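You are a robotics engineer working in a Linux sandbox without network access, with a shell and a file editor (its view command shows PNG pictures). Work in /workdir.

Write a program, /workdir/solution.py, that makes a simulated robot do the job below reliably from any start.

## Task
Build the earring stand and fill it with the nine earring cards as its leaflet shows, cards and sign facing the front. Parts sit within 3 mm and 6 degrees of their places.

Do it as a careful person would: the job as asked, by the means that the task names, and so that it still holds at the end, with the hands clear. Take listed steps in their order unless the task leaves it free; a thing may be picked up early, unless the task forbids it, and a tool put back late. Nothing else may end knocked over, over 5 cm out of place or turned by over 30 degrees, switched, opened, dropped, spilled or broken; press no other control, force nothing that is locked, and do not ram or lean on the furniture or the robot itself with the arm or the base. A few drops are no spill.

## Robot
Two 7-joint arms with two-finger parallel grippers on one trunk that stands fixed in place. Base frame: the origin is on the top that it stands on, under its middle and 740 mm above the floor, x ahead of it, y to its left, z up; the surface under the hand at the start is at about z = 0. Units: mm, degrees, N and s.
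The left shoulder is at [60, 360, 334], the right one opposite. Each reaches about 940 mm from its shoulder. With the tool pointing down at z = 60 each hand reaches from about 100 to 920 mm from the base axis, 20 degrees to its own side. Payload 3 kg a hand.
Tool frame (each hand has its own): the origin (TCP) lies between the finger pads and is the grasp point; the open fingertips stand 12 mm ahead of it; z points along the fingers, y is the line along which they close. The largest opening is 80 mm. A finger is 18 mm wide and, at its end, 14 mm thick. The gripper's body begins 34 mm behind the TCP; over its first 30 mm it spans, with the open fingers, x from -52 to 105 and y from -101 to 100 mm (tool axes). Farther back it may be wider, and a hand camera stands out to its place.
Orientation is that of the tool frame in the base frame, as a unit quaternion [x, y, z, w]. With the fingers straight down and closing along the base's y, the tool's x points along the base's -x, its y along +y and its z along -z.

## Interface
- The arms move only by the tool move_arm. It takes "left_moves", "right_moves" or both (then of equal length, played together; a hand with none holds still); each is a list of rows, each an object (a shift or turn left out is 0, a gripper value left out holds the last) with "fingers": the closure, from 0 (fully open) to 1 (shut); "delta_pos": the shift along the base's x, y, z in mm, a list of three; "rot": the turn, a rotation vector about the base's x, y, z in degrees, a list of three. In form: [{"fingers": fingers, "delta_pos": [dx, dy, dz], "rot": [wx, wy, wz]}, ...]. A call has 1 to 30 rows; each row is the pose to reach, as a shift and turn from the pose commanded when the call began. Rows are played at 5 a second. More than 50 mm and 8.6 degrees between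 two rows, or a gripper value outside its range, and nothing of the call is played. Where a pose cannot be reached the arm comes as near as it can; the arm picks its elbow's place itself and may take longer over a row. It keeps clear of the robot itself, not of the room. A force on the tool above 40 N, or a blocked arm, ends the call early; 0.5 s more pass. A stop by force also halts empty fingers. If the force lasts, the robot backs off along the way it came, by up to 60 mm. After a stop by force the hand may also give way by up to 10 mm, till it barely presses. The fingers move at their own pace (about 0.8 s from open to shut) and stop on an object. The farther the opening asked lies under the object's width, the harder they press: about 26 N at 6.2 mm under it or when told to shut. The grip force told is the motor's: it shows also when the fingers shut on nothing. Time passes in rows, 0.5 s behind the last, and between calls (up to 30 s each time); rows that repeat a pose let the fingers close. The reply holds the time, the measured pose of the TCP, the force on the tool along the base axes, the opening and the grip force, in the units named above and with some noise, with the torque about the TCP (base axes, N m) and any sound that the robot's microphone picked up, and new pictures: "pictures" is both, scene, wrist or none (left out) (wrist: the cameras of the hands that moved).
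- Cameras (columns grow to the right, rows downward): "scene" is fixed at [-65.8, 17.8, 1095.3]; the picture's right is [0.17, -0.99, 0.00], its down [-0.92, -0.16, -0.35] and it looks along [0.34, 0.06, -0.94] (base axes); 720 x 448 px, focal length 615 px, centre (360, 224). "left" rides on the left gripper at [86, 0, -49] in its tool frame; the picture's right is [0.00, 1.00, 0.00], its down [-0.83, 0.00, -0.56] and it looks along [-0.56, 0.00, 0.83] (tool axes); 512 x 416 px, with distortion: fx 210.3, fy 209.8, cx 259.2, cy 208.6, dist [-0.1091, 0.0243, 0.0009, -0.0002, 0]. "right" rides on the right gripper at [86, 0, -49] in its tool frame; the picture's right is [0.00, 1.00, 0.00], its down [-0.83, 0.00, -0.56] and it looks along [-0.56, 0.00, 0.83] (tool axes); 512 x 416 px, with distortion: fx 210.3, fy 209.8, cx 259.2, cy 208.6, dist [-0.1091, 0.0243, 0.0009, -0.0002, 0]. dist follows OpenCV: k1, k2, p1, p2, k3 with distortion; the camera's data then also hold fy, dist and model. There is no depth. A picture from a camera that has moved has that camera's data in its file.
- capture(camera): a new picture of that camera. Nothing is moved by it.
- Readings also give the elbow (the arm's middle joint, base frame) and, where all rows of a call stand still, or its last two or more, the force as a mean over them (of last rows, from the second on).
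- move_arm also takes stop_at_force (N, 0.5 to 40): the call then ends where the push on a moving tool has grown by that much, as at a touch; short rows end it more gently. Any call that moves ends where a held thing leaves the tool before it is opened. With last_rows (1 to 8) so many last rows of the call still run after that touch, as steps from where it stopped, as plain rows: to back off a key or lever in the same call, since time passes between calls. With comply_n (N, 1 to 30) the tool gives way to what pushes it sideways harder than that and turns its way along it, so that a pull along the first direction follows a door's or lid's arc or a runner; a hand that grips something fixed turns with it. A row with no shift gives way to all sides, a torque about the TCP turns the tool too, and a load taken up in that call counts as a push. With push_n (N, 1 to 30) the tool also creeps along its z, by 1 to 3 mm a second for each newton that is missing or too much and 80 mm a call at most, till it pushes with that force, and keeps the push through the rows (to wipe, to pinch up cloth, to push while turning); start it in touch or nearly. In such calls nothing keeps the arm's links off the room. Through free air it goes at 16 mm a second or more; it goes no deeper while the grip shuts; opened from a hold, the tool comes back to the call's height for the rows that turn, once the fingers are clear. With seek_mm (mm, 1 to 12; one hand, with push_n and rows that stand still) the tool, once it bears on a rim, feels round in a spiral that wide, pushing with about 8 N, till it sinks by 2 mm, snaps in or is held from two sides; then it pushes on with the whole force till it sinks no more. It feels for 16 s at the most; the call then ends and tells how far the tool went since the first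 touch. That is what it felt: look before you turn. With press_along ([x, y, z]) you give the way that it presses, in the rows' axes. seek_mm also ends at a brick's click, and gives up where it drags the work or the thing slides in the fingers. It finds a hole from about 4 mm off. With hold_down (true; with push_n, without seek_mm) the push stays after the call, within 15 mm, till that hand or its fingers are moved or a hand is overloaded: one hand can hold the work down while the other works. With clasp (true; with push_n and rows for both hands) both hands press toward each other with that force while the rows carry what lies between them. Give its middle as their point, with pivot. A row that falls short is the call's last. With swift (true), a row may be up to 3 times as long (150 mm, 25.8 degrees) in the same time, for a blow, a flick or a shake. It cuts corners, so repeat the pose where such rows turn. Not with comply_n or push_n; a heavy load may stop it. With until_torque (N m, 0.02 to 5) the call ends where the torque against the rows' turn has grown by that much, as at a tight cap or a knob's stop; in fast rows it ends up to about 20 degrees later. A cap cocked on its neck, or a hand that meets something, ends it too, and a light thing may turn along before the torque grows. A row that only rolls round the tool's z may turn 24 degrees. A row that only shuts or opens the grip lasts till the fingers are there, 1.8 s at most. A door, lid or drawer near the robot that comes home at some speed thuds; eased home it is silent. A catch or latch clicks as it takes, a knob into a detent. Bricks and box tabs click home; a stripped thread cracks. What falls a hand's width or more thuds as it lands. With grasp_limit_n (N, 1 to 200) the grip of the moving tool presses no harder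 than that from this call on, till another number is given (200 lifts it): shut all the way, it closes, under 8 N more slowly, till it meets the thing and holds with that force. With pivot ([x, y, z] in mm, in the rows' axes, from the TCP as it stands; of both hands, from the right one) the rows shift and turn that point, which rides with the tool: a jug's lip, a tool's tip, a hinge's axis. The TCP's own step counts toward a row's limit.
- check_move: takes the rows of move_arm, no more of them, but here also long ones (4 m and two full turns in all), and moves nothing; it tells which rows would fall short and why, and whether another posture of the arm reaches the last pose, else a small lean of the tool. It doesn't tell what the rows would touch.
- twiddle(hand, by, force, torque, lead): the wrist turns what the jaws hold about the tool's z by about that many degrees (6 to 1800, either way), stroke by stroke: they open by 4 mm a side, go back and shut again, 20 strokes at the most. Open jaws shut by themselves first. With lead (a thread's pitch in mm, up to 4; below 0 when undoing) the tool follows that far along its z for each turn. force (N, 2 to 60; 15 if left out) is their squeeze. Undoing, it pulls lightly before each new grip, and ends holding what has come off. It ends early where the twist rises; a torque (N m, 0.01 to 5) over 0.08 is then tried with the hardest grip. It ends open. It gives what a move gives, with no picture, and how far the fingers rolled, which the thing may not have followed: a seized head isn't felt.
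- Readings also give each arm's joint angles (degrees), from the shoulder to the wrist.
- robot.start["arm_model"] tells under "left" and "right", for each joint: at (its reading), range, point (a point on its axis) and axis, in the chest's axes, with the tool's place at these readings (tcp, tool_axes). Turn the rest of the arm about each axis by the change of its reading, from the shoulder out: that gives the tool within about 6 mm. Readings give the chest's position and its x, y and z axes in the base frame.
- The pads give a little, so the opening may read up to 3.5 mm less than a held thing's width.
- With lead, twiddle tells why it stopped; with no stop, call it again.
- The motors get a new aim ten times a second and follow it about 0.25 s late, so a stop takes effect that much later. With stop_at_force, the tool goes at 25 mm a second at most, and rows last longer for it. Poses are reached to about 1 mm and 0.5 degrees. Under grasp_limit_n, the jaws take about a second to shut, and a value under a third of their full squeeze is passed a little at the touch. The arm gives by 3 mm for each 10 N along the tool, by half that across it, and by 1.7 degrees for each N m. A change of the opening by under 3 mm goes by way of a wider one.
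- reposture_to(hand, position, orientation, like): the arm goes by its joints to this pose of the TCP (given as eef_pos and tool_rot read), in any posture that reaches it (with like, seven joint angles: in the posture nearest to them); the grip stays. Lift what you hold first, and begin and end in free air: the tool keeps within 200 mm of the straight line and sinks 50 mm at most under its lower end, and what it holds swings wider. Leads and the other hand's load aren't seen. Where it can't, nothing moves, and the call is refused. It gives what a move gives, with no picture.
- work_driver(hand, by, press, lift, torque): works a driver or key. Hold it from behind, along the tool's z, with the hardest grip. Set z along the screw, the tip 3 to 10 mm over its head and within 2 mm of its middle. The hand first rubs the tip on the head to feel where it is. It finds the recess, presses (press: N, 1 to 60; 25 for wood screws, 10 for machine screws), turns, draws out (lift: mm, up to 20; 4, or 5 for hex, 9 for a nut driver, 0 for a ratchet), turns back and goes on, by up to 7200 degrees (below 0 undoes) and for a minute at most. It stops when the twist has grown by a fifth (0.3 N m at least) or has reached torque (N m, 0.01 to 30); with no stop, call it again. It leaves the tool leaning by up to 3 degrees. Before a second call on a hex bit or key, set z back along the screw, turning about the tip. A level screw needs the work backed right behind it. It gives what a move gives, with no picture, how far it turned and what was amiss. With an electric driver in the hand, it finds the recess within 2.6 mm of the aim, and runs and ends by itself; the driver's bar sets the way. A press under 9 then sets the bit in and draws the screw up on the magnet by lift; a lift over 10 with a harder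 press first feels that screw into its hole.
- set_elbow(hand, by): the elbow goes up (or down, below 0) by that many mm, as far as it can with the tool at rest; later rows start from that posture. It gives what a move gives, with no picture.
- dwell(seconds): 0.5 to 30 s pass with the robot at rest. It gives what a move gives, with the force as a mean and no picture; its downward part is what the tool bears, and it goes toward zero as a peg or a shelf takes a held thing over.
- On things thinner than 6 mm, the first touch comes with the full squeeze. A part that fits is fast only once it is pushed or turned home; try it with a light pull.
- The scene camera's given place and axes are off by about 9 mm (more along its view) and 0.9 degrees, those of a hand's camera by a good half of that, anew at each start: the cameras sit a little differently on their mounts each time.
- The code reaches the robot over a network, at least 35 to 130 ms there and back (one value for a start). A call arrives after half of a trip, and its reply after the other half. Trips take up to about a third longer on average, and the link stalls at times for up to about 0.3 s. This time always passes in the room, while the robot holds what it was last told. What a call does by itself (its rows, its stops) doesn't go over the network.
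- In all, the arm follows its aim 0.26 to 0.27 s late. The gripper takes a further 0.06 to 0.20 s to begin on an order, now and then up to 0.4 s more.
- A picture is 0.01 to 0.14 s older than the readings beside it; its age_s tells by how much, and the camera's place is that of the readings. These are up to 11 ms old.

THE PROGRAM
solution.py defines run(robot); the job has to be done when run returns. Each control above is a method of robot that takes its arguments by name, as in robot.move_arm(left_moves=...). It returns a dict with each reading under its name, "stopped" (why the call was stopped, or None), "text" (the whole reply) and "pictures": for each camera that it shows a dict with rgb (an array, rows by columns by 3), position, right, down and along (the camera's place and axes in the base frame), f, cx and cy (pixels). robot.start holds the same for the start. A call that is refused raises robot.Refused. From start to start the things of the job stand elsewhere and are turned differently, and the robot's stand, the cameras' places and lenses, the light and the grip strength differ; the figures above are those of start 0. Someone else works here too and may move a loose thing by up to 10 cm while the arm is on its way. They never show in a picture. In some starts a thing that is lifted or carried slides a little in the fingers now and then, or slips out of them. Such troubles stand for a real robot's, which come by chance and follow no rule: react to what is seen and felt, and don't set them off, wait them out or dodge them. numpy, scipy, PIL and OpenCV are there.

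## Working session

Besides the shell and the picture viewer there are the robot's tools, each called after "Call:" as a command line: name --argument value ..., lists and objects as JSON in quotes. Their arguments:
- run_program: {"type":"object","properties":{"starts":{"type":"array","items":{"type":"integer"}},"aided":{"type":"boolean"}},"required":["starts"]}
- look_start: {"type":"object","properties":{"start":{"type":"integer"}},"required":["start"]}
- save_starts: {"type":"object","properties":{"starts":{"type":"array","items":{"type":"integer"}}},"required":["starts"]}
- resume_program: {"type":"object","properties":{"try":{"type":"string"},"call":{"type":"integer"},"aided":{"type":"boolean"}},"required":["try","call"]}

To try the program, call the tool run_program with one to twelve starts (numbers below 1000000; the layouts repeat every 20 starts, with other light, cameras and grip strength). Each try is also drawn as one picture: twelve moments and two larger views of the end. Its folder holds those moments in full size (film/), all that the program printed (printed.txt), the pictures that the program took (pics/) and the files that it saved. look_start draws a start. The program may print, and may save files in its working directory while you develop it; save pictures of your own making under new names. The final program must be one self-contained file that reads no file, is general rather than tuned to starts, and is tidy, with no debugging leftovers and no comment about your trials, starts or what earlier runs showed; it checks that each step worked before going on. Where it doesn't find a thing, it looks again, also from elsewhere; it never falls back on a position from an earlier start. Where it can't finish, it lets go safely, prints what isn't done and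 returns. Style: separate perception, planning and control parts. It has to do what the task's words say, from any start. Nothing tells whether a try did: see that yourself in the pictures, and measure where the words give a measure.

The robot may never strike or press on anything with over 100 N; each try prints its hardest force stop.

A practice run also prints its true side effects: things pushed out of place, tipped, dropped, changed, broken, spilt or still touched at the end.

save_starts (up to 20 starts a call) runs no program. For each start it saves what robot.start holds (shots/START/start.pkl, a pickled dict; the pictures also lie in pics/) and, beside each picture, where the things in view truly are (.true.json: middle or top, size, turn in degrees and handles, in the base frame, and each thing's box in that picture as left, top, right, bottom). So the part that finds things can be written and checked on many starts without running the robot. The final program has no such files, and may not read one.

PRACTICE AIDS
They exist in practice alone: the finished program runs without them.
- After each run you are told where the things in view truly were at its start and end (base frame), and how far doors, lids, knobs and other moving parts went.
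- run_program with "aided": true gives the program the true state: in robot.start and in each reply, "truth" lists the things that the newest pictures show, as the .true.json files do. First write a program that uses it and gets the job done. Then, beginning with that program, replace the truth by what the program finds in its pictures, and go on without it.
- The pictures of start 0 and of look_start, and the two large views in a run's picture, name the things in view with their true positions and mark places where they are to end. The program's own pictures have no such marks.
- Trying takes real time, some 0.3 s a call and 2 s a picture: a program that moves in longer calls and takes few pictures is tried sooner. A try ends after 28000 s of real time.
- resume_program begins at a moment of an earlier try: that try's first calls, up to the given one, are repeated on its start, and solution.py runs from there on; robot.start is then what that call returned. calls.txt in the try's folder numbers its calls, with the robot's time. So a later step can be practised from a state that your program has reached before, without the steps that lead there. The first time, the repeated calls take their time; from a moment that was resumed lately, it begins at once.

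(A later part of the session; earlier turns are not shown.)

```bash
cd /workdir; cat dev/src/32_transfers.py dev/src/40_control.py
```

```text
X, Y, Z = np.eye(3)
TILTS = (0, 8, 16, 25, 35, 45, 60, 75, 90)


@dataclass(eq=False)
class Grasp:
    """The tool's pose in a part's frame, the part's width between the fingers, and the opening to come with.
    With `rock` the hand comes leaning to one finger's side, and the closing fingers rock the part on its edge."""
    pose: np.ndarray
    width: float
    opening: float
    cost: float
    rock: float = 0.0


def grasps_of(shape, along, across, spare, points, most_tilt=60, cost=0.0):
    """Grasps that come along one axis and close across another, at points (x, y, z, cost), in all tilts."""
    width, grasps = abs(dot(shape.high - shape.low, across)) if shape is not POST else 12.0, []
    tilts = sorted({side * tilt for tilt in TILTS for side in SIDES if tilt <= most_tilt})
    for (*point, extra), side, tilt in itertools.product(points, SIDES, tilts):
        pose = pose_of(point, np.c_[np.cross(side * across, along), side * across, along]) @ turn(y=tilt)
        grasps.append(Grasp(pose, width, min(width + spare, WIDEST), cost + extra + (tilt / 40) ** 2))
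    room = hand_room(Solids.join([HAND, CAMERA]), [grasp.pose for grasp in grasps], shape.solids)
    return list(itertools.compress(grasps, room > 4))


def with_rocking(grasps):
    return grasps + [replace(grasp, rock=rock, opening=grasp.opening + abs(rock), cost=grasp.cost + abs(rock) / 5)
                     for grasp in grasps if grasp.pose[2, 2] < -0.999 for rock in (7, -7, 14, -14, 20, -20)]


@dataclass
class Handling:
    """How a kind of part is gripped and set in place."""
    grasps: list
    yaws: tuple        # turns about its upright that leave it the same
    depth: float       # from the first touch down to its seat
    push: float        # the force in N at which a descent stops
    sight: tuple       # azimuth to either side, dip and distance for the other hand's camera


def along_y(z, offsets):
    return [(0, y, z, abs(y) / 25) for y in sorted({side * offset for offset in offsets for side in SIDES})]


HANDLING = {
    CHEEK: Handling(grasps_of(CHEEK, -Z, Y, 20, [(32, 0, 107, 0), (47, 0, 103, 0.7), (-14, 0, 74, 0.5), (-52, 0, 36, 2)], 75),
                    (0,), 20, 9.0, (75, 30, 170)),
    RAIL: Handling(grasps_of(RAIL, -Z, X, 14, along_y(17.5, (0, 20, 40, 60, 74)), 25), (0, 180), 13, 5.0, (55, 30, 230)),
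    POST: Handling([grasp for yaw in range(0, 180, 30) for grasp in grasps_of(POST, -Z, radial(yaw), 18, [(0, 0, 196, 0)], 45)],
                   tuple(range(0, 360, 30)), 20, 7.0, (100, 30, 190)),
    SIGN: Handling(with_rocking(grasps_of(SIGN, -Z, X, 18, along_y(27, (0, 20, 40)), 45)), (0,), 20, 6.0, (50, 10, 190)),
    **dict.fromkeys(CARDS.values(), Handling(grasps_of(CARDS["hoop"], -Z, X, 20, along_y(67, (0, 13))),
                                             (0,), 10, 4.0, (35, 25, 140))),
}
HOVER = 20.0
RELEASE = 12.0
LEAFLET_ROWS = (("hoop", "drop", "hoop"), ("daisy", "hoop", "daisy"), ("drop", "daisy", "drop"))
# From the top row down: how far the cards lean forward in the slot and above it, so that the hand misses the rows behind.
CARD_LEANS = ((2.0, 0.0), (4.0, -3.0), (7.0, 7.0))
SIGN_HEIGHT = 198.0


@dataclass(eq=False)
class Place:
    """A place on the stand: for which shape, its pose in the base's frame, and the places that bear it."""
    name: str
    shape: Shape
    base: Thing
    local: np.ndarray
    bearers: tuple = ()
    leans: tuple = (0.0, 0.0)
    part: Thing = None

    @property
    def hover(self):
        return HANDLING[self.shape].depth + HOVER

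    def sitting(self):
        """The pose of its part, told with the turn that is nearest to the place's."""
        poses = [self.part.pose @ turn(z=yaw) for yaw in HANDLING[self.shape].yaws]
        return min(poses, key=lambda pose: apart(pose, self.base.pose @ self.local)[1])

    def seat(self):
        """Where the part comes to rest, given how its bearers sit."""
        pose = self.base.pose @ self.local
        if self.bearers:
            tops = [carry(bearer.sitting(), bearer.shape.high * UP) - carry(self.base.pose @ bearer.local, bearer.shape.high * UP)
                    for bearer in self.bearers]
            pose[:2, 3] += np.mean(tops, axis=0)[:2]
        return pose

    def height_of(self, part):
        return (inverse(self.seat()) @ part.pose)[2, 3]

    def above(self, height):
        """The part's pose on its way down, at a height above the seat."""
        return self.seat() @ turn(y=-np.interp(height, (0, self.hover), self.leans)) @ shift(z=height)


def leaflet_places(base):
    """The places in the order of the leaflet's steps."""
    words = {1: "left", 0: "middle", -1: "right"}
    cheeks = [Place(f"{words[side]} cheek", CHEEK, base, shift(-8.5, 97 * side, 6)) for side in SIDES]
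    rails = [Place(f"{level} rail", RAIL, base, shift(x - 8.5, 0, z - 7), tuple(cheeks))
             for level, (x, z) in zip(("bottom", "middle", "top"), STEPS)]
    cards = [Place(f"{words[side]} card on the {rail.name}", CARDS[kind], base,
                   rail.local @ shift(0, CARD_PITCH * side, 9), (rail,), leans)
             for rail, kinds, leans in zip(rails[::-1], LEAFLET_ROWS, CARD_LEANS) for side, kind in zip(words, kinds)]
    posts = [Place(f"{words[side]} post", POST, base, shift(70, 60 * side, 6)) for side in SIDES]
    return cheeks + rails + cards + posts + [Place("sign", SIGN, base, shift(70, 0, SIGN_HEIGHT), tuple(posts))]


def straightened(pose):
    """A nearly upright pose, set upright about its foot."""
    return shift(*pose[:3, 3]) @ turn(z=heading(pose)) if pose[2, 2] > 0.98 else pose


def gripping_pose(part, grasp):
    tool = straightened(part.pose) @ grasp.pose
    edge = shift(0, np.sign(grasp.rock) * grasp.width / 2, tool[2, 3])
    return tool @ edge @ turn(x=grasp.rock) @ inverse(edge)


@dataclass
class Reach:
    """A straight way for a hand, from a pose in free air to one at the work: the poses, postures and cost."""
    tools: list
    postures: list
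    cost: float


class Reacher:
    """Judges straight ways for one arm that handles a part, with the other arm parked."""

    def __init__(self, scene, arm, part):
        cards = [thing for thing in scene.things if thing.shape in CARDS.values() and thing is not part]
        self.arm, self.part = arm, part
        # A card in a slot rocks out of the way.
        self.obstacles = Solids.join([scene.obstacles(arm, [part, *cards], True), solids_of(cards).grown(-3)])

    def reach(self, way, opening):
        hand = hand_solids(opening)
        gaps = hand.at([*way, between(*way, 0.5)]).gaps(self.obstacles, 15).reshape(3, -1).min(0)
        body, fingers = gaps[:-6].min(), gaps[-6:].min()
        found = body > 2 and fingers > 1.5 and best_postures(self.arm, way, hand, self.obstacles)
        tightness = 3 * (1 - body / 15) ** 2 + 3 * max(1 - fingers / 5, 0) ** 2
        return Reach(way, found[1], tightness + found[0]) if found else None

    def fetch(self, grasp):
        """The way to take the part with that grasp, or None."""
        tool = gripping_pose(self.part, grasp)
        reaches = [self.reach([shift(z=lift) @ tool, tool], grasp.opening) for lift in (60, 36)]
        return min(filter(None, reaches), key=lambda reach: reach.cost + (reach is reaches[1]), default=None)

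    def delivery(self, place, grasp):
        """The way to set the part in its place with that grasp, or None."""
        reaches = [self.reach([place.above(height) @ turn(z=yaw) @ grasp.pose for height in (place.hover, 0)],
                              grasp.width + RELEASE) for yaw in HANDLING[place.shape].yaws]
        return min(filter(None, reaches), key=lambda reach: reach.cost, default=None)


def transfers(scene, part, place):
    """Yields (cost, (part, arm, grasp, reach)) for the ways to take the part so that it can be set in the place."""
    handling = HANDLING[part.shape]
    options = list(itertools.product([Reacher(scene, arm, part) for arm in scene.arms.values()], handling.grasps))
    known = {}

    def work_out(index):
        reacher, grasp = options[index]
        fetch = reacher.fetch(grasp)
        if not fetch:
            return None
        key = reacher, min(tuple((turn(z=yaw) @ grasp.pose).round(2).ravel()) for yaw in handling.yaws)
        if key not in known:
            known[key] = reacher.delivery(place, grasp)
        return known[key] and (fetch.cost + known[key].cost, (part, reacher.arm, grasp, fetch))

    return cheapest_first(np.array([grasp.cost for _, grasp in options]), work_out)
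# ======================================================================================================
# Control
# ======================================================================================================

class Driver:
    """Moves the arms, takes pictures and keeps the scene in step with the readings."""

    def __init__(self, robot):
        self.robot = robot
        start = robot.start
        arms = {hand: Arm(hand, Chain(start["arm_model"][hand], start["chest position"])) for hand in HANDS}
        self.scene = Scene(arms)
        self.read(start)
        for arm in arms.values():
            arm.aim = arm.tool

    def read(self, reply):
        for hand, arm in self.scene.arms.items():
            arm.tool = pose_of(reply[hand + "_eef_pos"], Rotation.from_quat(reply[hand + "_tool_rot"]).as_matrix())
            arm.joints = np.array(reply[hand + "_joint angles"], float)
            arm.opening = reply[hand + "_width"]
            if arm.load:
                arm.load.pose = arm.tool @ arm.grip
        return reply

    def check_loads(self):
        for arm in self.scene.arms.values():
            if arm.load and arm.opening < 0.4 * arm.grasp.width:
                part, arm.load = arm.load, None
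                raise Slipped(part)

    def look(self, arm):
        return self.view_in(self.robot.capture(camera=arm.hand), arm)

    def view_in(self, reply, arm):
        picture = reply["pictures"][arm.hand]
        axes = Rotation.from_matrix(np.transpose([picture[key] for key in ("right", "down", "along")])).as_matrix()
        tool = pose_of(arm.tool[:3, 3], axes @ GIVEN_MOUNT[:3, :3].T)
        own = Solids.join([HAND, finger_solids(arm.opening)]).at(tool)
        cover = Solids.join([own, Solids.balls(arm.chain.foot()), self.scene.partner(arm).solids()])
        return View(picture, tool, arm.mount, cover)

    def travel(self, arm, goal):
        """Takes the arm to a posture through free air. Tells whether there was a way."""
        route = Router(self.scene, arm).route(goal)
        for joints in route or ():
            tool = arm.chain.tools(joints)[0]
            try:
                reply = self.read(self.robot.reposture_to(
                    hand=arm.hand, position=tool[:3, 3].tolist(), like=joints.tolist(),
                    orientation=Rotation.from_matrix(tool[:3, :3]).as_quat().tolist()))
            except self.robot.Refused:
                if np.abs(joints - arm.joints).max() > 20:
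                    return False
                self.glide(arm, tool, pace=8)
                continue
            arm.aim = arm.tool if reply["stopped"] else tool
            self.check_loads()
            if reply["stopped"]:
                raise Trouble(f"the {arm.hand} arm was stopped on its way")
        return route is not None

    def glide(self, arm, goal, pace=12.0, guard=None, opening=None):
        """Moves the tool straight to a pose, by `pace` mm a row. Tells whether a push of `guard` N stopped it."""
        start = arm.aim
        step = np.r_[goal[:3, 3] - start[:3, 3], six_of(goal @ inverse(start))[3:]]
        count = int(np.clip(np.ceil(max(length(step[:3]) / pace, length(step[3:]) / 3)), 1, 28))
        rows = [{"delta_pos": (step[:3] * share).tolist(), "rot": (step[3:] * share).tolist()}
                for share in np.minimum(np.arange(1, count + 3) / count, 1)]
        if opening is not None:
            rows[0]["fingers"] = 1 - opening / WIDEST
        options = {"stop_at_force": guard} if guard else {}
        stopped = self.read(self.robot.move_arm(**{arm.hand + "_moves": rows}, **options))["stopped"]
        touched = bool(stopped) and "as much as was asked" in stopped
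        if touched:
            share = dot(arm.tool[:3, 3] - start[:3, 3], step[:3]) / max(dot(step[:3], step[:3]), 1e-6)
            arm.aim = between(start, goal, np.clip(share, 0, 1))
        else:
            arm.aim = arm.tool if stopped else goal
        self.check_loads()
        if not touched and (stopped or max(apart(arm.tool, goal)) > 6):
            raise Trouble(f"the {arm.hand} hand did not get through")
        return touched

    def circle_down(self, arm, down=1.8, radius=0.7):
        """Presses lightly down while going round a small circle, which eases a part off a chamfer."""
        steps = [radius * radial(60 * k) - down * min(k / 3, 1) * UP for k in range(9)] + [-down * UP] * 2
        reply = self.read(self.robot.move_arm(**{arm.hand + "_moves": [{"delta_pos": step.tolist()} for step in steps]}))
        arm.aim = arm.tool if reply["stopped"] else shift(z=-down) @ arm.aim
        self.check_loads()

    def set_fingers(self, arm, opening):
        if abs(opening - arm.opening) > 1:
            self.read(self.robot.move_arm(**{arm.hand + "_moves": [{"fingers": 1 - opening / WIDEST}] * 2}))

    def grip(self, arm, part, grasp):
        """Shuts the fingers on the part, which they bring to their middle, and checks its width."""
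        off = six_of(inverse(gripping_pose(part, grasp)) @ arm.tool) * (1, 0, 1, 0, 1, 0)
        self.set_fingers(arm, 0)
        if not max(grasp.width - 3.5, 0.4 * grasp.width) < arm.opening < grasp.width + 2.5:
            self.set_fingers(arm, grasp.opening)
            return False
        arm.load, arm.grasp, arm.grip, part.carrier = part, grasp, inverse(grasp.pose @ motion(off)), None
        return True

    def release(self, arm):
        arm.load = None
        self.set_fingers(arm, min(arm.grasp.width + RELEASE, WIDEST))

    def rise(self, arm, height):
        """Takes the hand straight up to that height, or as near to it as its posture lets it."""
        for share in (1, 0.7, 0.4, 0.2):
            goal = shift(z=share * max(height - arm.aim[2, 3], 0)) @ arm.aim
            joints = nearest_posture(arm.chain, goal, arm.joints)
            if joints is not None and np.abs(joints - arm.joints).max() < 70:
                self.glide(arm, goal)
                return

    def park(self, arm):
        if np.abs(arm.joints - arm.parked).max() > 10 and not self.travel(arm, arm.parked):
            raise Trouble(f"the {arm.hand} arm finds no way aside")

    def look_at(self, arm, *sights, subjects=()):
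        """A picture that comes near one of the wishes, or None."""
        options = heapq.merge(*(viewpoints(self.scene, arm, sight, subjects) for sight in sights), key=lambda o: o[0])
        for _, joints in itertools.islice(options, 5):
            if self.travel(arm, joints):
                self.read(self.robot.dwell(seconds=0.5))
                return self.look(arm)
        return None
```

```bash
cd /workdir; cat dev/src/51_build.py dev/x_debug.py dev/x_job.py dev/x_tmp.py dev/t4.py; cat dev/dlib.py
```

```text
HELD_SPREAD = (1.5, 0.4, 1.5, 0.4, 1.5, 0.4)
SEATED_SPREAD = (0.6, 0.6, 0.8, 1.0, 1.0, 0.6)
WIDER = (0, 1, 3, 8, 8)
NUDGES = ((0, 0), (0, 0), (0, 0), (0.9, 0.9), (-0.9, -0.9), (0.9, -0.9), (-0.9, 0.9))


class Builder:
    """Fills the places of the stand one after the other."""

    def __init__(self, driver, survey):
        self.driver, self.scene, self.survey = driver, driver.scene, survey
        self.base = self.scene.things[0]
        self.places = leaflet_places(self.base)

    def follow(self, thing, views):
        """Brings the thing's group up to date with the pictures. Tells whether they show it."""
        group = self.scene.group(thing)
        frame = shift(*group[0].middle[:2])
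        return locate(Freedom(group, frame, on_table(3, 1.5)), views, self.scene.things, widenings=WIDER) > FOUND

    def spare_parts(self, place):
        used = [other.part for other in self.places]
        return [thing for thing in self.scene.things if thing.shape is place.shape and thing not in used]

    def hover_over(self, parts, place):
        """Takes the hand that is best suited over the part that is easiest to take."""
        options = heapq.merge(*(transfers(self.scene, part, place) for part in parts), key=lambda option: option[0])
        for _, (part, arm, grasp, reach) in itertools.islice(options, 6):
            self.driver.park(self.scene.partner(arm))
            self.driver.set_fingers(arm, grasp.opening)
            if self.driver.travel(arm, reach.postures[0]):
                return part, arm, grasp, reach
        raise Trouble(f"no hand can bring a part to the place of the {place.name}")

    def own_view(self, arm):
        """A picture from where the hand is, with empty fingers as wide as there is room for."""
        if not arm.load and hand_room(finger_solids(WIDEST), [arm.tool], self.scene.obstacles(arm))[0] > 5:
            self.driver.set_fingers(arm, WIDEST)
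        else:
            self.driver.read(self.driver.robot.dwell(seconds=0.5))
        return self.driver.look(arm)

    def fetch(self, parts, place):
        driver = self.driver
        part, arm, grasp, reach = self.hover_over(parts, place)
        if not self.follow(part, [self.own_view(arm)]):
            driver.rise(arm, 260)
            self.survey.find_moved(part)
            raise Trouble(f"the {part.name} is not where it was")
        tool = gripping_pose(part, grasp)
        if max(apart(tool, reach.tools[1])) > 5:
            raise Trouble(f"the {part.name} has been moved")
        hover = reach.tools[0] @ inverse(reach.tools[1]) @ tool
        driver.set_fingers(arm, grasp.opening)
        driver.glide(arm, shift(z=30) @ tool)
        held = not driver.glide(arm, tool, pace=3, guard=4) and driver.grip(arm, part, grasp)
        driver.glide(arm, hover, pace=6)
        if not held:
            raise Trouble(f"the fingers missed the {part.name}")
        return arm

    def watch(self, arm, place):
        """Brings the other hand's camera to the place and returns its picture, or None."""
        azimuth, dip, distance = HANDLING[place.shape].sight
        foot = place.shape.corners[::2] * 0.85
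        points = np.concatenate([carry(place.above(height), foot) for height in (place.hover - HOVER + 3, place.hover + 15)])
        for farther, swing in ((1, 20), (1.5, 35)):
            sights = [Sight(points, heading(self.base.pose) + side * azimuth, dip, distance * farther, swing) for side in SIDES]
            view = self.driver.look_at(self.scene.partner(arm), *sights, subjects=[arm.load])
            if view:
                return view
        return None

    def measure_load(self, arm, views):
        """Finds the stand again, and how the part lies in the fingers."""
        if not self.follow(self.base, views):
            raise Trouble("the stand is not where it was")
        freedom = Freedom([arm.load], arm.tool, HELD_SPREAD)
        locate(freedom, views, self.scene.things, self.scene.group(self.base), WIDER)
        arm.grip = inverse(arm.tool) @ arm.load.pose

    def insert(self, arm, place, lookers):
        driver, handling, part = self.driver, HANDLING[place.shape], arm.load
        yaw = min(handling.yaws, key=lambda yaw: apart(place.seat() @ turn(z=yaw), part.pose)[1])
        drift = np.zeros(2)
        for nudge in NUDGES:
            def tool_at(height):
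                return shift(*(nudge - drift)) @ place.above(height) @ turn(z=yaw) @ inverse(arm.grip)

            if not driver.glide(arm, tool_at(handling.depth + 4), pace=4, guard=handling.push):
                driver.glide(arm, tool_at(-1.5), pace=1.5, guard=handling.push)
                if place.height_of(part) > 1.5:
                    driver.circle_down(arm)
                    driver.glide(arm, tool_at(-1.5), pace=1.5, guard=handling.push / 2)
            height = place.height_of(part)
            if height < 1.5:
                return
            drift = 0.6 * (arm.tool @ arm.grip - arm.aim @ arm.grip)[:2, 3]
            driver.glide(arm, shift(z=max(handling.depth + 8 - height, 4)) @ arm.aim, pace=4)
            self.measure_load(arm, [driver.look(looker) for looker in lookers])
        raise Trouble(f"the {place.name} does not go in")

    def deliver(self, arm, place):
        driver, part = self.driver, arm.load
        reach = Reacher(self.scene, arm, part).delivery(place, arm.grasp)
        if not reach or not driver.travel(arm, reach.postures[0]):
            raise Trouble(f"there is no way to the place of the {place.name}")
        arm.booked = reach.postures
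        other = self.watch(arm, place)
        arm.booked = ()
        lookers = [arm] + [self.scene.partner(arm)] * bool(other)
        self.measure_load(arm, [driver.look(arm)] + [other] * bool(other))
        self.insert(arm, place, lookers)
        driver.release(arm)
        driver.glide(arm, reach.tools[0] @ inverse(reach.tools[1]) @ arm.aim, pace=6)
        place.part, part.carrier = part, self.base
        part.pose = place.seat() @ (CARD_AT_REST if place.shape in CARDS.values() else shift())
        views = [self.own_view(looker) for looker in lookers]
        self.follow(self.base, views)
        stand = [thing for thing in self.scene.group(self.base) if thing is not part]
        locate(Freedom([part], part.pose, SEATED_SPREAD), views, self.scene.things, stand, WIDER)

    def fill(self, place):
        for _ in range(3):
            try:
                arm = self.fetch(self.spare_parts(place), place)
            except Slipped:
                raise
            except Trouble as trouble:
                print(trouble)
            else:
                return self.deliver(arm, place)
        raise Trouble("no part")

    def run(self):
        for place in self.places:
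            self.fill(place)


def run(robot):
    driver = Driver(robot)
    survey = Survey(driver)
    survey.run()
    Builder(driver, survey).run()
import os,re,pickle,time,traceback
np.set_printoptions(suppress=True,precision=2,linewidth=200)
DBG=dict(views=[],fits=[],marks=[],truth=[]); _out=open('dbg.txt','w')
def P(*a): print(re.sub(r'\[ ','[',re.sub(' +',' ',' '.join(map(str,a)))),file=_out,flush=True)
def _shape(s):
    for k,v in {**globals(),**CARDS}.items():
        if v is s: return k
    return tuple(np.c_[s.low,s.high].ravel())
def _things(T): return [(t.name,_shape(t.shape),t.pose.copy()) for t in T]
def snap(tag):
    sc=DBG.get('scene')
    if not sc: return
    ix=lambda t: sc.things.index(t) if t in sc.things else None
    DBG.setdefault('snaps',[]).append(dict(tag=tag,things=_things(sc.things),carriers=[ix(t.carrier) for t in sc.things],fixtures=vars(sc.fixtures),place=DBG.get('place'),
        parts=[ix(p.part) for p in getattr(DBG.get('builder'),'places',[])],
        arms={h:dict(mount=a.mount.copy(),tool=a.tool,aim=a.aim,joints=a.joints,opening=a.opening,load=ix(a.load),grip=a.grip,grasp=a.grasp and vars(a.grasp),booked=a.booked) for h,a in sc.arms.items()}))
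    return len(DBG['snaps'])-1
class _Robot:
    def __init__(s,r): s.r=r; s.start=r.start; s.Refused=r.Refused; s.n=0; s.t=0; s.last=r.start
    def __getattr__(s,k):
        def f(**kw):
            s.n+=1
            try: rep=getattr(s.r,k)(**kw)
            except s.r.Refused as e: P('REFUSED',s.n,k,str(e)[:200],kw.get('hand'),s.last.get(kw.get('hand','')+'_joint angles'),np.round(kw.get('like',0),1).tolist()); raise
            s.t=rep.get('t',s.t); s.last={**s.last,**rep}
            if rep.get('stopped') and 'as much as was asked' not in rep['stopped']: P('STOPPED',s.n,k,rep['stopped'][:200])
            odd=[l for l in rep['text'].splitlines() if not l.startswith(('left_','right_','chest','t:','stopped','left joints allow','stops so far','right joints allow')) and k!='capture']
            if odd: P('TEXT',s.n,k,' | '.join(odd)[:200])
            if k=='capture' and 'truth' in rep: DBG['truth'].append((len(DBG['views']),rep['truth']))
            return rep
        return f
_look=Driver.look
def look(s,arm):
    v=_look(s,arm); v.index=len(DBG['views']); v.hand=arm.hand
    DBG['views'].append(dict(hand=arm.hand,call=s.robot.n,pic={k:x for k,x in v.picture.items() if k!='rgb'},tool=v.tool,cover=vars(v.cover))); DBG['scene']=s.scene
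    return v
Driver.look=look
_locate=locate
def locate(freedom,views,things,anchors=(),*m,**k):
    T=list(dict.fromkeys([*freedom.things,*things,*anchors]))
    rec=dict(before=_things(T),n=len(freedom.things),frame=freedom.frame,spread=freedom.spread,views=[v.index for v in views],anchors=[T.index(a) for a in anchors],mounts=[v.mount.copy() for v in views],slack0=[v.slack for v in views])
    a=_locate(freedom,views,things,anchors,*m,**k)
    rec.update(six=freedom.six,slack=[v.slack for v in views],agreed=a); DBG['fits'].append(rec)
    P(f'   fit{len(DBG["fits"])-1}',freedom.things[0].name,rec['views'],freedom.six,'agree %.2f doubt %.2f'%(a,freedom.doubt()))
    return a
def wrap(owner,name,show):
    f=getattr(owner,name) if owner else globals()[name]
    def g(*a,**k):
        r=f(*a,**k); show(r,*a,**k); return r
    setattr(owner,name,g) if owner else globals().__setitem__(name,g)
def debugged(main):
    def run(robot):
        r=_Robot(robot)
        try: main(r)
        finally:
            snap('end'); sc=DBG.pop('scene',None); DBG.pop('builder',None)
            if sc: DBG.update(things=_things(sc.things),mounts={h:a.mount for h,a in sc.arms.items()},start={k:v for k,v in robot.start.items() if k!='pictures'})
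            P('END cpu %.0f s, %d views, %d calls, t %.0f'%(time.process_time(),len(DBG['views']),r.n,r.t))
            pickle.dump(DBG,open('dbg.pkl','wb'))
    return run
def _pre(owner,name,show):
    f=getattr(owner,name)
    def g(*a,**k):
        show(*a,**k)
        try: return f(*a,**k)
        except Trouble as e:
            if not hasattr(e,'told'): e.told=1; P('TROUBLE in',name,e,'snap',snap('trouble'))
            raise
    setattr(owner,name,g)
_pre(Builder,'fill',lambda s,p:(DBG.update(place=p.name,builder=s),P('==',p.name,'call',s.driver.robot.n,'t',s.driver.robot.t,'snap',snap('fill'))))
_pre(Builder,'fetch',lambda *a:0); _pre(Builder,'deliver',lambda *a:0)
wrap(Builder,'hover_over',lambda r,*a:P('  plan',r[0].name,r[0].pose[:3,3],r[1].hand,'grasp',r[2].pose[:3,3],r[2].pose[:3,2],r[2].rock,'cost %.1f'%r[3].cost,r[3].postures[1].round()))
def _glide(r,s,arm,goal,pace=12,guard=None,**k):
    if guard: P('  glide',s.robot.n,arm.hand[0],'TOUCH' if r else '','togo',(goal-arm.tool)[:3,3],'off',(arm.tool-arm.aim)[:3,3],six_of(arm.tool@inverse(arm.aim))[3:],'F',s.robot.last[arm.hand+'_wrist_force'],'w',arm.opening)
wrap(Driver,'glide',_glide)
wrap(Driver,'grip',lambda r,s,arm,p,g:P('  grip',r,arm.opening,'F',s.robot.last[arm.hand+'_wrist_force']))
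wrap(Router,'route',lambda r,s,g: r is None and P('  NOROUTE',s.start.round(),g.round().tolist(),'snap',snap('noroute')))
wrap(Driver,'look_at',lambda r,s,arm,*a,**k: r is None and P('  NOVIEW',arm.hand,'snap',snap('noview')))
run=debugged(run)
wrap(Driver,'circle_down',lambda r,s,arm:P('  circle off',(arm.tool-arm.aim)[:3,3],'F',s.robot.last[arm.hand+'_wrist_force']))
_ov=Builder.own_view
def ov(s,arm):
    v=_ov(s,arm); o=[]
    for t in s.scene.things:
        if t.carrier is None and t.name!='leaflet' and t is not arm.load:
            g=s.scene.group(t); sh=v.shows(carry(t.pose,t.shape.inner),solids_of(u for u in s.scene.things if u not in g)).mean()
            if sh>.5: o.append('%s %.1f %.0f %.2f'%(t.name[:5],sh,length(t.middle-v.pose[:3,3]),agreement(g,[v],s.scene.things)))
    P('  SEEN',v.index,'; '.join(o)); return v
Builder.own_view=ov
def ml(r,s,arm,views):
    if len(arm.load.shape.marks): P('  MARK',arm.load.name,[marked_share(arm.load,views,s.scene.things,y) for y in(0,180)])
wrap(Builder,'measure_load',ml)
def brun(s):
    sign=[t for t in s.scene.things if t.shape is SIGN][0]
    m=[marked_share(sign,s.survey.views,s.scene.things,y) for y in(0,180)]; P('MARK survey',m,'clutter',len(s.scene.fixtures.middle)-4)
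    if (m[0] is not None and m[0]<.3): sign.pose=sign.pose@turn(z=180)
    for p in s.places:
        if any(b.part is None for b in p.bearers): continue
        held=None
        try: s.fill(p)
        except Slipped as e:
            part=e.part; P('SLIP at',part.pose[:3,3]); s.scene.things.remove(part)
            for a in s.scene.arms.values(): a.booked=(); s.driver.rise(a,260)
            for a in s.scene.arms.values(): s.driver.set_fingers(a,80)
            v=next(s.survey.from_above(part.middle)); P('SLIPVIEW',v.index,[(t['centre'],t['tilt']) for t in DBG['truth'][-1][1] if part.name.split()[0] in t['name']])
    for p in s.places:
        if p.part: P('FINAL',p.name,six_of(inverse(s.base.pose@p.local)@p.sitting()))
Builder.run=brun
from dlib import *
class R: pass
runs=['12_0','12_1','11_2']+[f'12_{s}' for s in range(3,10)]+[f'13_{s}' for s in (10,12,13,14,15,16,17,18)]+['11_19']
for n in (sys.argv[1:] or runs):
    r=Run(n); rb=R(); rb.start=r.d['start']; d=Driver(rb); sc=d.scene; sc.fixtures=fixtures(739)
    sc.things=[t for t in r.things if t.name!='leaflet']+Chart([r.view(i) for i in range(4)]).leaflets(); base=sc.things[0]
    for a in sc.arms.values(): a.joints=a.parked; a.tool=a.chain.tools(a.joints)[0]
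    if r.startno in(1,9,15,16):
        s=[t for t in sc.things if t.shape is SIGN][0]; s.pose=s.pose@turn(z=180)
    out=[];t0=time.time()
    for p in leaflet_places(base):
        c=[]
        for t in sc.things:
            if t.shape is p.shape and t.carrier is not base:
                x=next(transfers(sc,t,p),None)
                if x: c.append((x,t))
        if not c and os.environ.get('WHY'):
            for t in sc.things:
                if t.shape is p.shape and t.carrier is not base:
                    for arm in sc.arms.values():
                        q=Reacher(sc,arm,t); H=HANDLING[t.shape]; G=H.grasps
                        fr=[bool(q.fetch(g)) for g in G]; dr=[bool(q.delivery(p,g)) for g in G]
                        print('   ',p.name,t.pose[:2,3].round(),round(heading(t.pose)),arm.hand[0],sum(fr),'|',sum(dr),'base',base.pose[:2,3].round())
        if not c:
            out.append('NONE'); t=[t for t in sc.things if t.shape is p.shape and t.carrier is not base][0]
        else:
            (cost,(arm,g,f)),t=min(c,key=lambda e:e[0][0]); out.append('%s%.0f/%.0f'%(arm.hand[0],cost,np.degrees(np.arccos(-g.pose[2,2])))+('R%d'%g.rock if g.rock else ''))
        t.pose=p.seat()@turn(y=-4 if p.leans[0] else 0); t.carrier=base; p.part=t
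    print(n,' '.join(out),round(time.time()-t0))
import os; os.environ['OMP_NUM_THREADS']=os.environ['OPENBLAS_NUM_THREADS']='1'
import sys,pickle,json,time,glob
sys.path.insert(0,'/workdir/dev')
import sol
from sol import *
from mont import mont
from layouts import truth
np.set_printoptions(suppress=True,precision=2,linewidth=200)
def true_things(T):
    out=[]
    for t in T:
        n=t['name']; yaw=t['yaw']+90
        if 'cheek' in n: sh=CHEEK
        elif 'post' in n: sh=POST
        elif 'rail' in n: sh=RAIL
        elif 'earring sign' in n: sh=SIGN
        elif 'earring card' in n: sh=CARDS[[k for k in CARDS if k in n][0]]
        elif 'stand base' in n: sh=BASE
        elif 'parts block' in n: sh=HOLDER
        elif 'card block' in n: sh=RACK
        else: continue
        out.append(Thing(n,sh,shift(*t['centre'])@turn(z=yaw)@turn(y=-t['tilt'] if 'earring card' in n else 0)@shift(*-sh.middle)))
    return out
def views_of(run):
    L=pickle.load(open(f'/workdir/runs/{run}/log.pkl','rb')); M={h:GIVEN_MOUNT.copy() for h in HANDS}; V=[]
    for e in L:
        p=e['pic'];h=e['hand']
        ax=Rotation.from_matrix(np.transpose([p[k] for k in('right','down','along')])).as_matrix()
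        if 'read' in e:
            r=e['read'];o=OTHER[h]
            tool=pose_of(r[h+'_eef_pos'],ax@GIVEN_MOUNT[:3,:3].T); ot=pose_of(r[o+'_eef_pos'],Rotation.from_quat(r[o+'_tool_rot']).as_matrix())
            cover=Solids.join([Solids.join([HAND,finger_solids(r[h+'_width'])]).at(tool),hand_solids(r[o+'_width']).at(ot)])
        else: tool=pose_of(e['eef'][:3,3],ax@GIVEN_MOUNT[:3,:3].T); cover=Solids(**e['cover'])
        V.append(View(p,tool,M[h],cover)); V[-1].hand=h; V[-1].name=e['name']
    return V,M
def draw(view,subjects,things,sc=2,crop=True,pad=25,label=''):
    im=cv2.resize(np.clip(view.picture['rgb'][...,::-1]*(150/np.exp(view.table_colour[1])),0,255).astype('u1'),None,fx=sc,fy=sc,interpolation=cv2.INTER_CUBIC); P=[]
    for t in subjects:
        l=Outline(t,view,things)
        if not len(l.point): continue
        l.measure(2.); m=l.misses(); P+=list(l.pixel)
        for p,w,e in zip(l.pixel,l.worth,m):
            c=(0,255,0) if w>.3 and abs(e)<.7 else (0,255,255) if w>.3 and abs(e)<1.3 else (0,0,255)
            q=np.round((p+.5)*sc-.5).astype(int); im[q[1],q[0]]=c
            if sc>=2: im[q[1]:q[1]+2,q[0]:q[0]+2]=c
    if crop and P:
        lo=np.maximum((np.min(P,0)-pad)*sc,0).astype(int);hi=((np.max(P,0)+pad)*sc).astype(int); im=im[lo[1]:hi[1],lo[0]:hi[0]]
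    if view.pose[2,1]>0: im=im[::-1,::-1]
    im=im.copy(); cv2.putText(im,label,(3,14),0,.5,(0,255,255),1)
    return im
FLAT=lambda a,b:(a,a,0,0,0,b)
def face_rows(t,v,T):
    l=Outline(t,v,T)
    if not len(l.point): return []
    l.measure(2.); e=t.shape.edges; rows=[]; m=l.misses()
    for i in np.flatnonzero(l.worth>.5):
        k=np.flatnonzero((length(e.point-l.local[0][i])<1e-6))[0]; r={}
        for n in e.normals[k]:
            a=np.abs(n).argmax()
            key=('xyz'[a]+'+-'[int(n[a]<0)],round(e.point[k][a],2)) if abs(n[a])>.9999 and t.shape is not POST or a==2 else ('r',0)
            r[key]=r.get(key,0)+(dot(n,l.local[2][i])*l.scale[i])*(np.sign(n[a]) if key[0]!='r' else .5 if t.shape is POST else 1)
        rows.append((r,m[i]))
    return rows
def faces(rows):
    keys=sorted({k for r,_ in rows for k in r}); A=np.array([[r.get(k,0) for k in keys] for r,_ in rows]); b=np.array([m for _,m in rows]); x=np.zeros(len(keys))
    for c in(2,1,.5,.5):
        w=1/(1+((b-A@x)/c)**2); H=(A.T*w)@A+np.eye(len(keys))*.3; x=np.linalg.solve(H,(A.T*w)@b)
    sd=np.sqrt(np.diag(np.linalg.inv(H)))
    print('  '.join(f'{k[0]}{k[1]:g}>{k[1]+d:.2f}' for k,d,s in zip(keys,x,sd) if s<.5))
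def shape_of(k): return Shape('white',[k]) if isinstance(k,tuple) else CARDS[k] if k in CARDS else getattr(sol,k)
def things_of(L): return [Thing(n,shape_of(k),p.copy()) for n,k,p in L]
class Run:
    def __init__(s,n):
        s.dir='/workdir/runs/%03d_start%d'%tuple(map(int,n.split('_'))); s.d=pickle.load(open(s.dir+'/dbg.pkl','rb')); s.startno=int(s.dir.split('start')[1])
        s.pics=sorted((f for f in glob.glob(s.dir+'/pics/*.png') if '/000_' not in f),key=lambda f:int(os.path.basename(f).split('_')[0]))
        s.mounts=s.d['mounts']; s.things=things_of(s.d['things'])
    def view(s,i,mount=None):
        e=s.d['views'][i]; v=View(dict(e['pic'],rgb=cv2.imread(s.pics[i])[...,::-1].copy()),e['tool'],s.mounts[e['hand']] if mount is None else mount,Solids(**e['cover'])); v.hand=e['hand']; v.index=i%len(s.pics); return v
    def fit(s,k,after=True):
        r=s.d['fits'][k]; T=things_of(r['before']); V=[s.view(i,m) for i,m in zip(r['views'],r['mounts'])]; f=Freedom(T[:r['n']],r['frame'],r['spread'])
        for v,sl in zip(V,r['slack' if after else 'slack0']): v.slack=sl
        if after: f.set(r['six'])
        return f,V,T,[T[i] for i in r['anchors']]
    def snap(s,k):
        class R: start=s.d['start']
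        e=s.d['snaps'][k]; d=Driver(R); sc=d.scene; sc.things=things_of(e['things']); sc.fixtures=Solids(**e['fixtures'])
        g=lambda i:None if i is None else sc.things[i]
        for t,c in zip(sc.things,e['carriers']): t.carrier=g(c)
        for h,a in e['arms'].items(): vars(sc.arms[h]).update(a,load=g(a['load']),grasp=a['grasp'] and Grasp(**a['grasp']))
        places=leaflet_places(sc.things[0]) if sc.things else []
        for p,i in zip(places,e['parts']): p.part=g(i)
        return sc,places,next((p for p in places if p.name==e['place']),None)
def show_fits(r,ks,cols=4,W=400,H=330,after=True):
    ims=[]
    for k in ks:
        f,V,T,A=r.fit(k,after)
        for v in V:
            im=draw(v,f.things,T,sc=3,pad=30); c=min(W/im.shape[1],H/im.shape[0]); im=cv2.resize(im,None,fx=c,fy=c,interpolation=cv2.INTER_AREA)
            cv2.putText(im,f'{k}/{v.index}',(3,14),0,.5,(0,255,255),1); ims.append(im)
    mont(ims,cols,'/workdir/view/a.png')
def show_views(r,ks,cols=3,c=1):
    ims=[]
    for k in ks:
        v=r.view(k); ims.append(cv2.resize(draw(v,[],[],sc=1,label=f'{v.index} {v.hand}'),None,fx=c,fy=c,interpolation=cv2.INTER_AREA))
    mont(ims,cols,'/workdir/view/a.png')
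```

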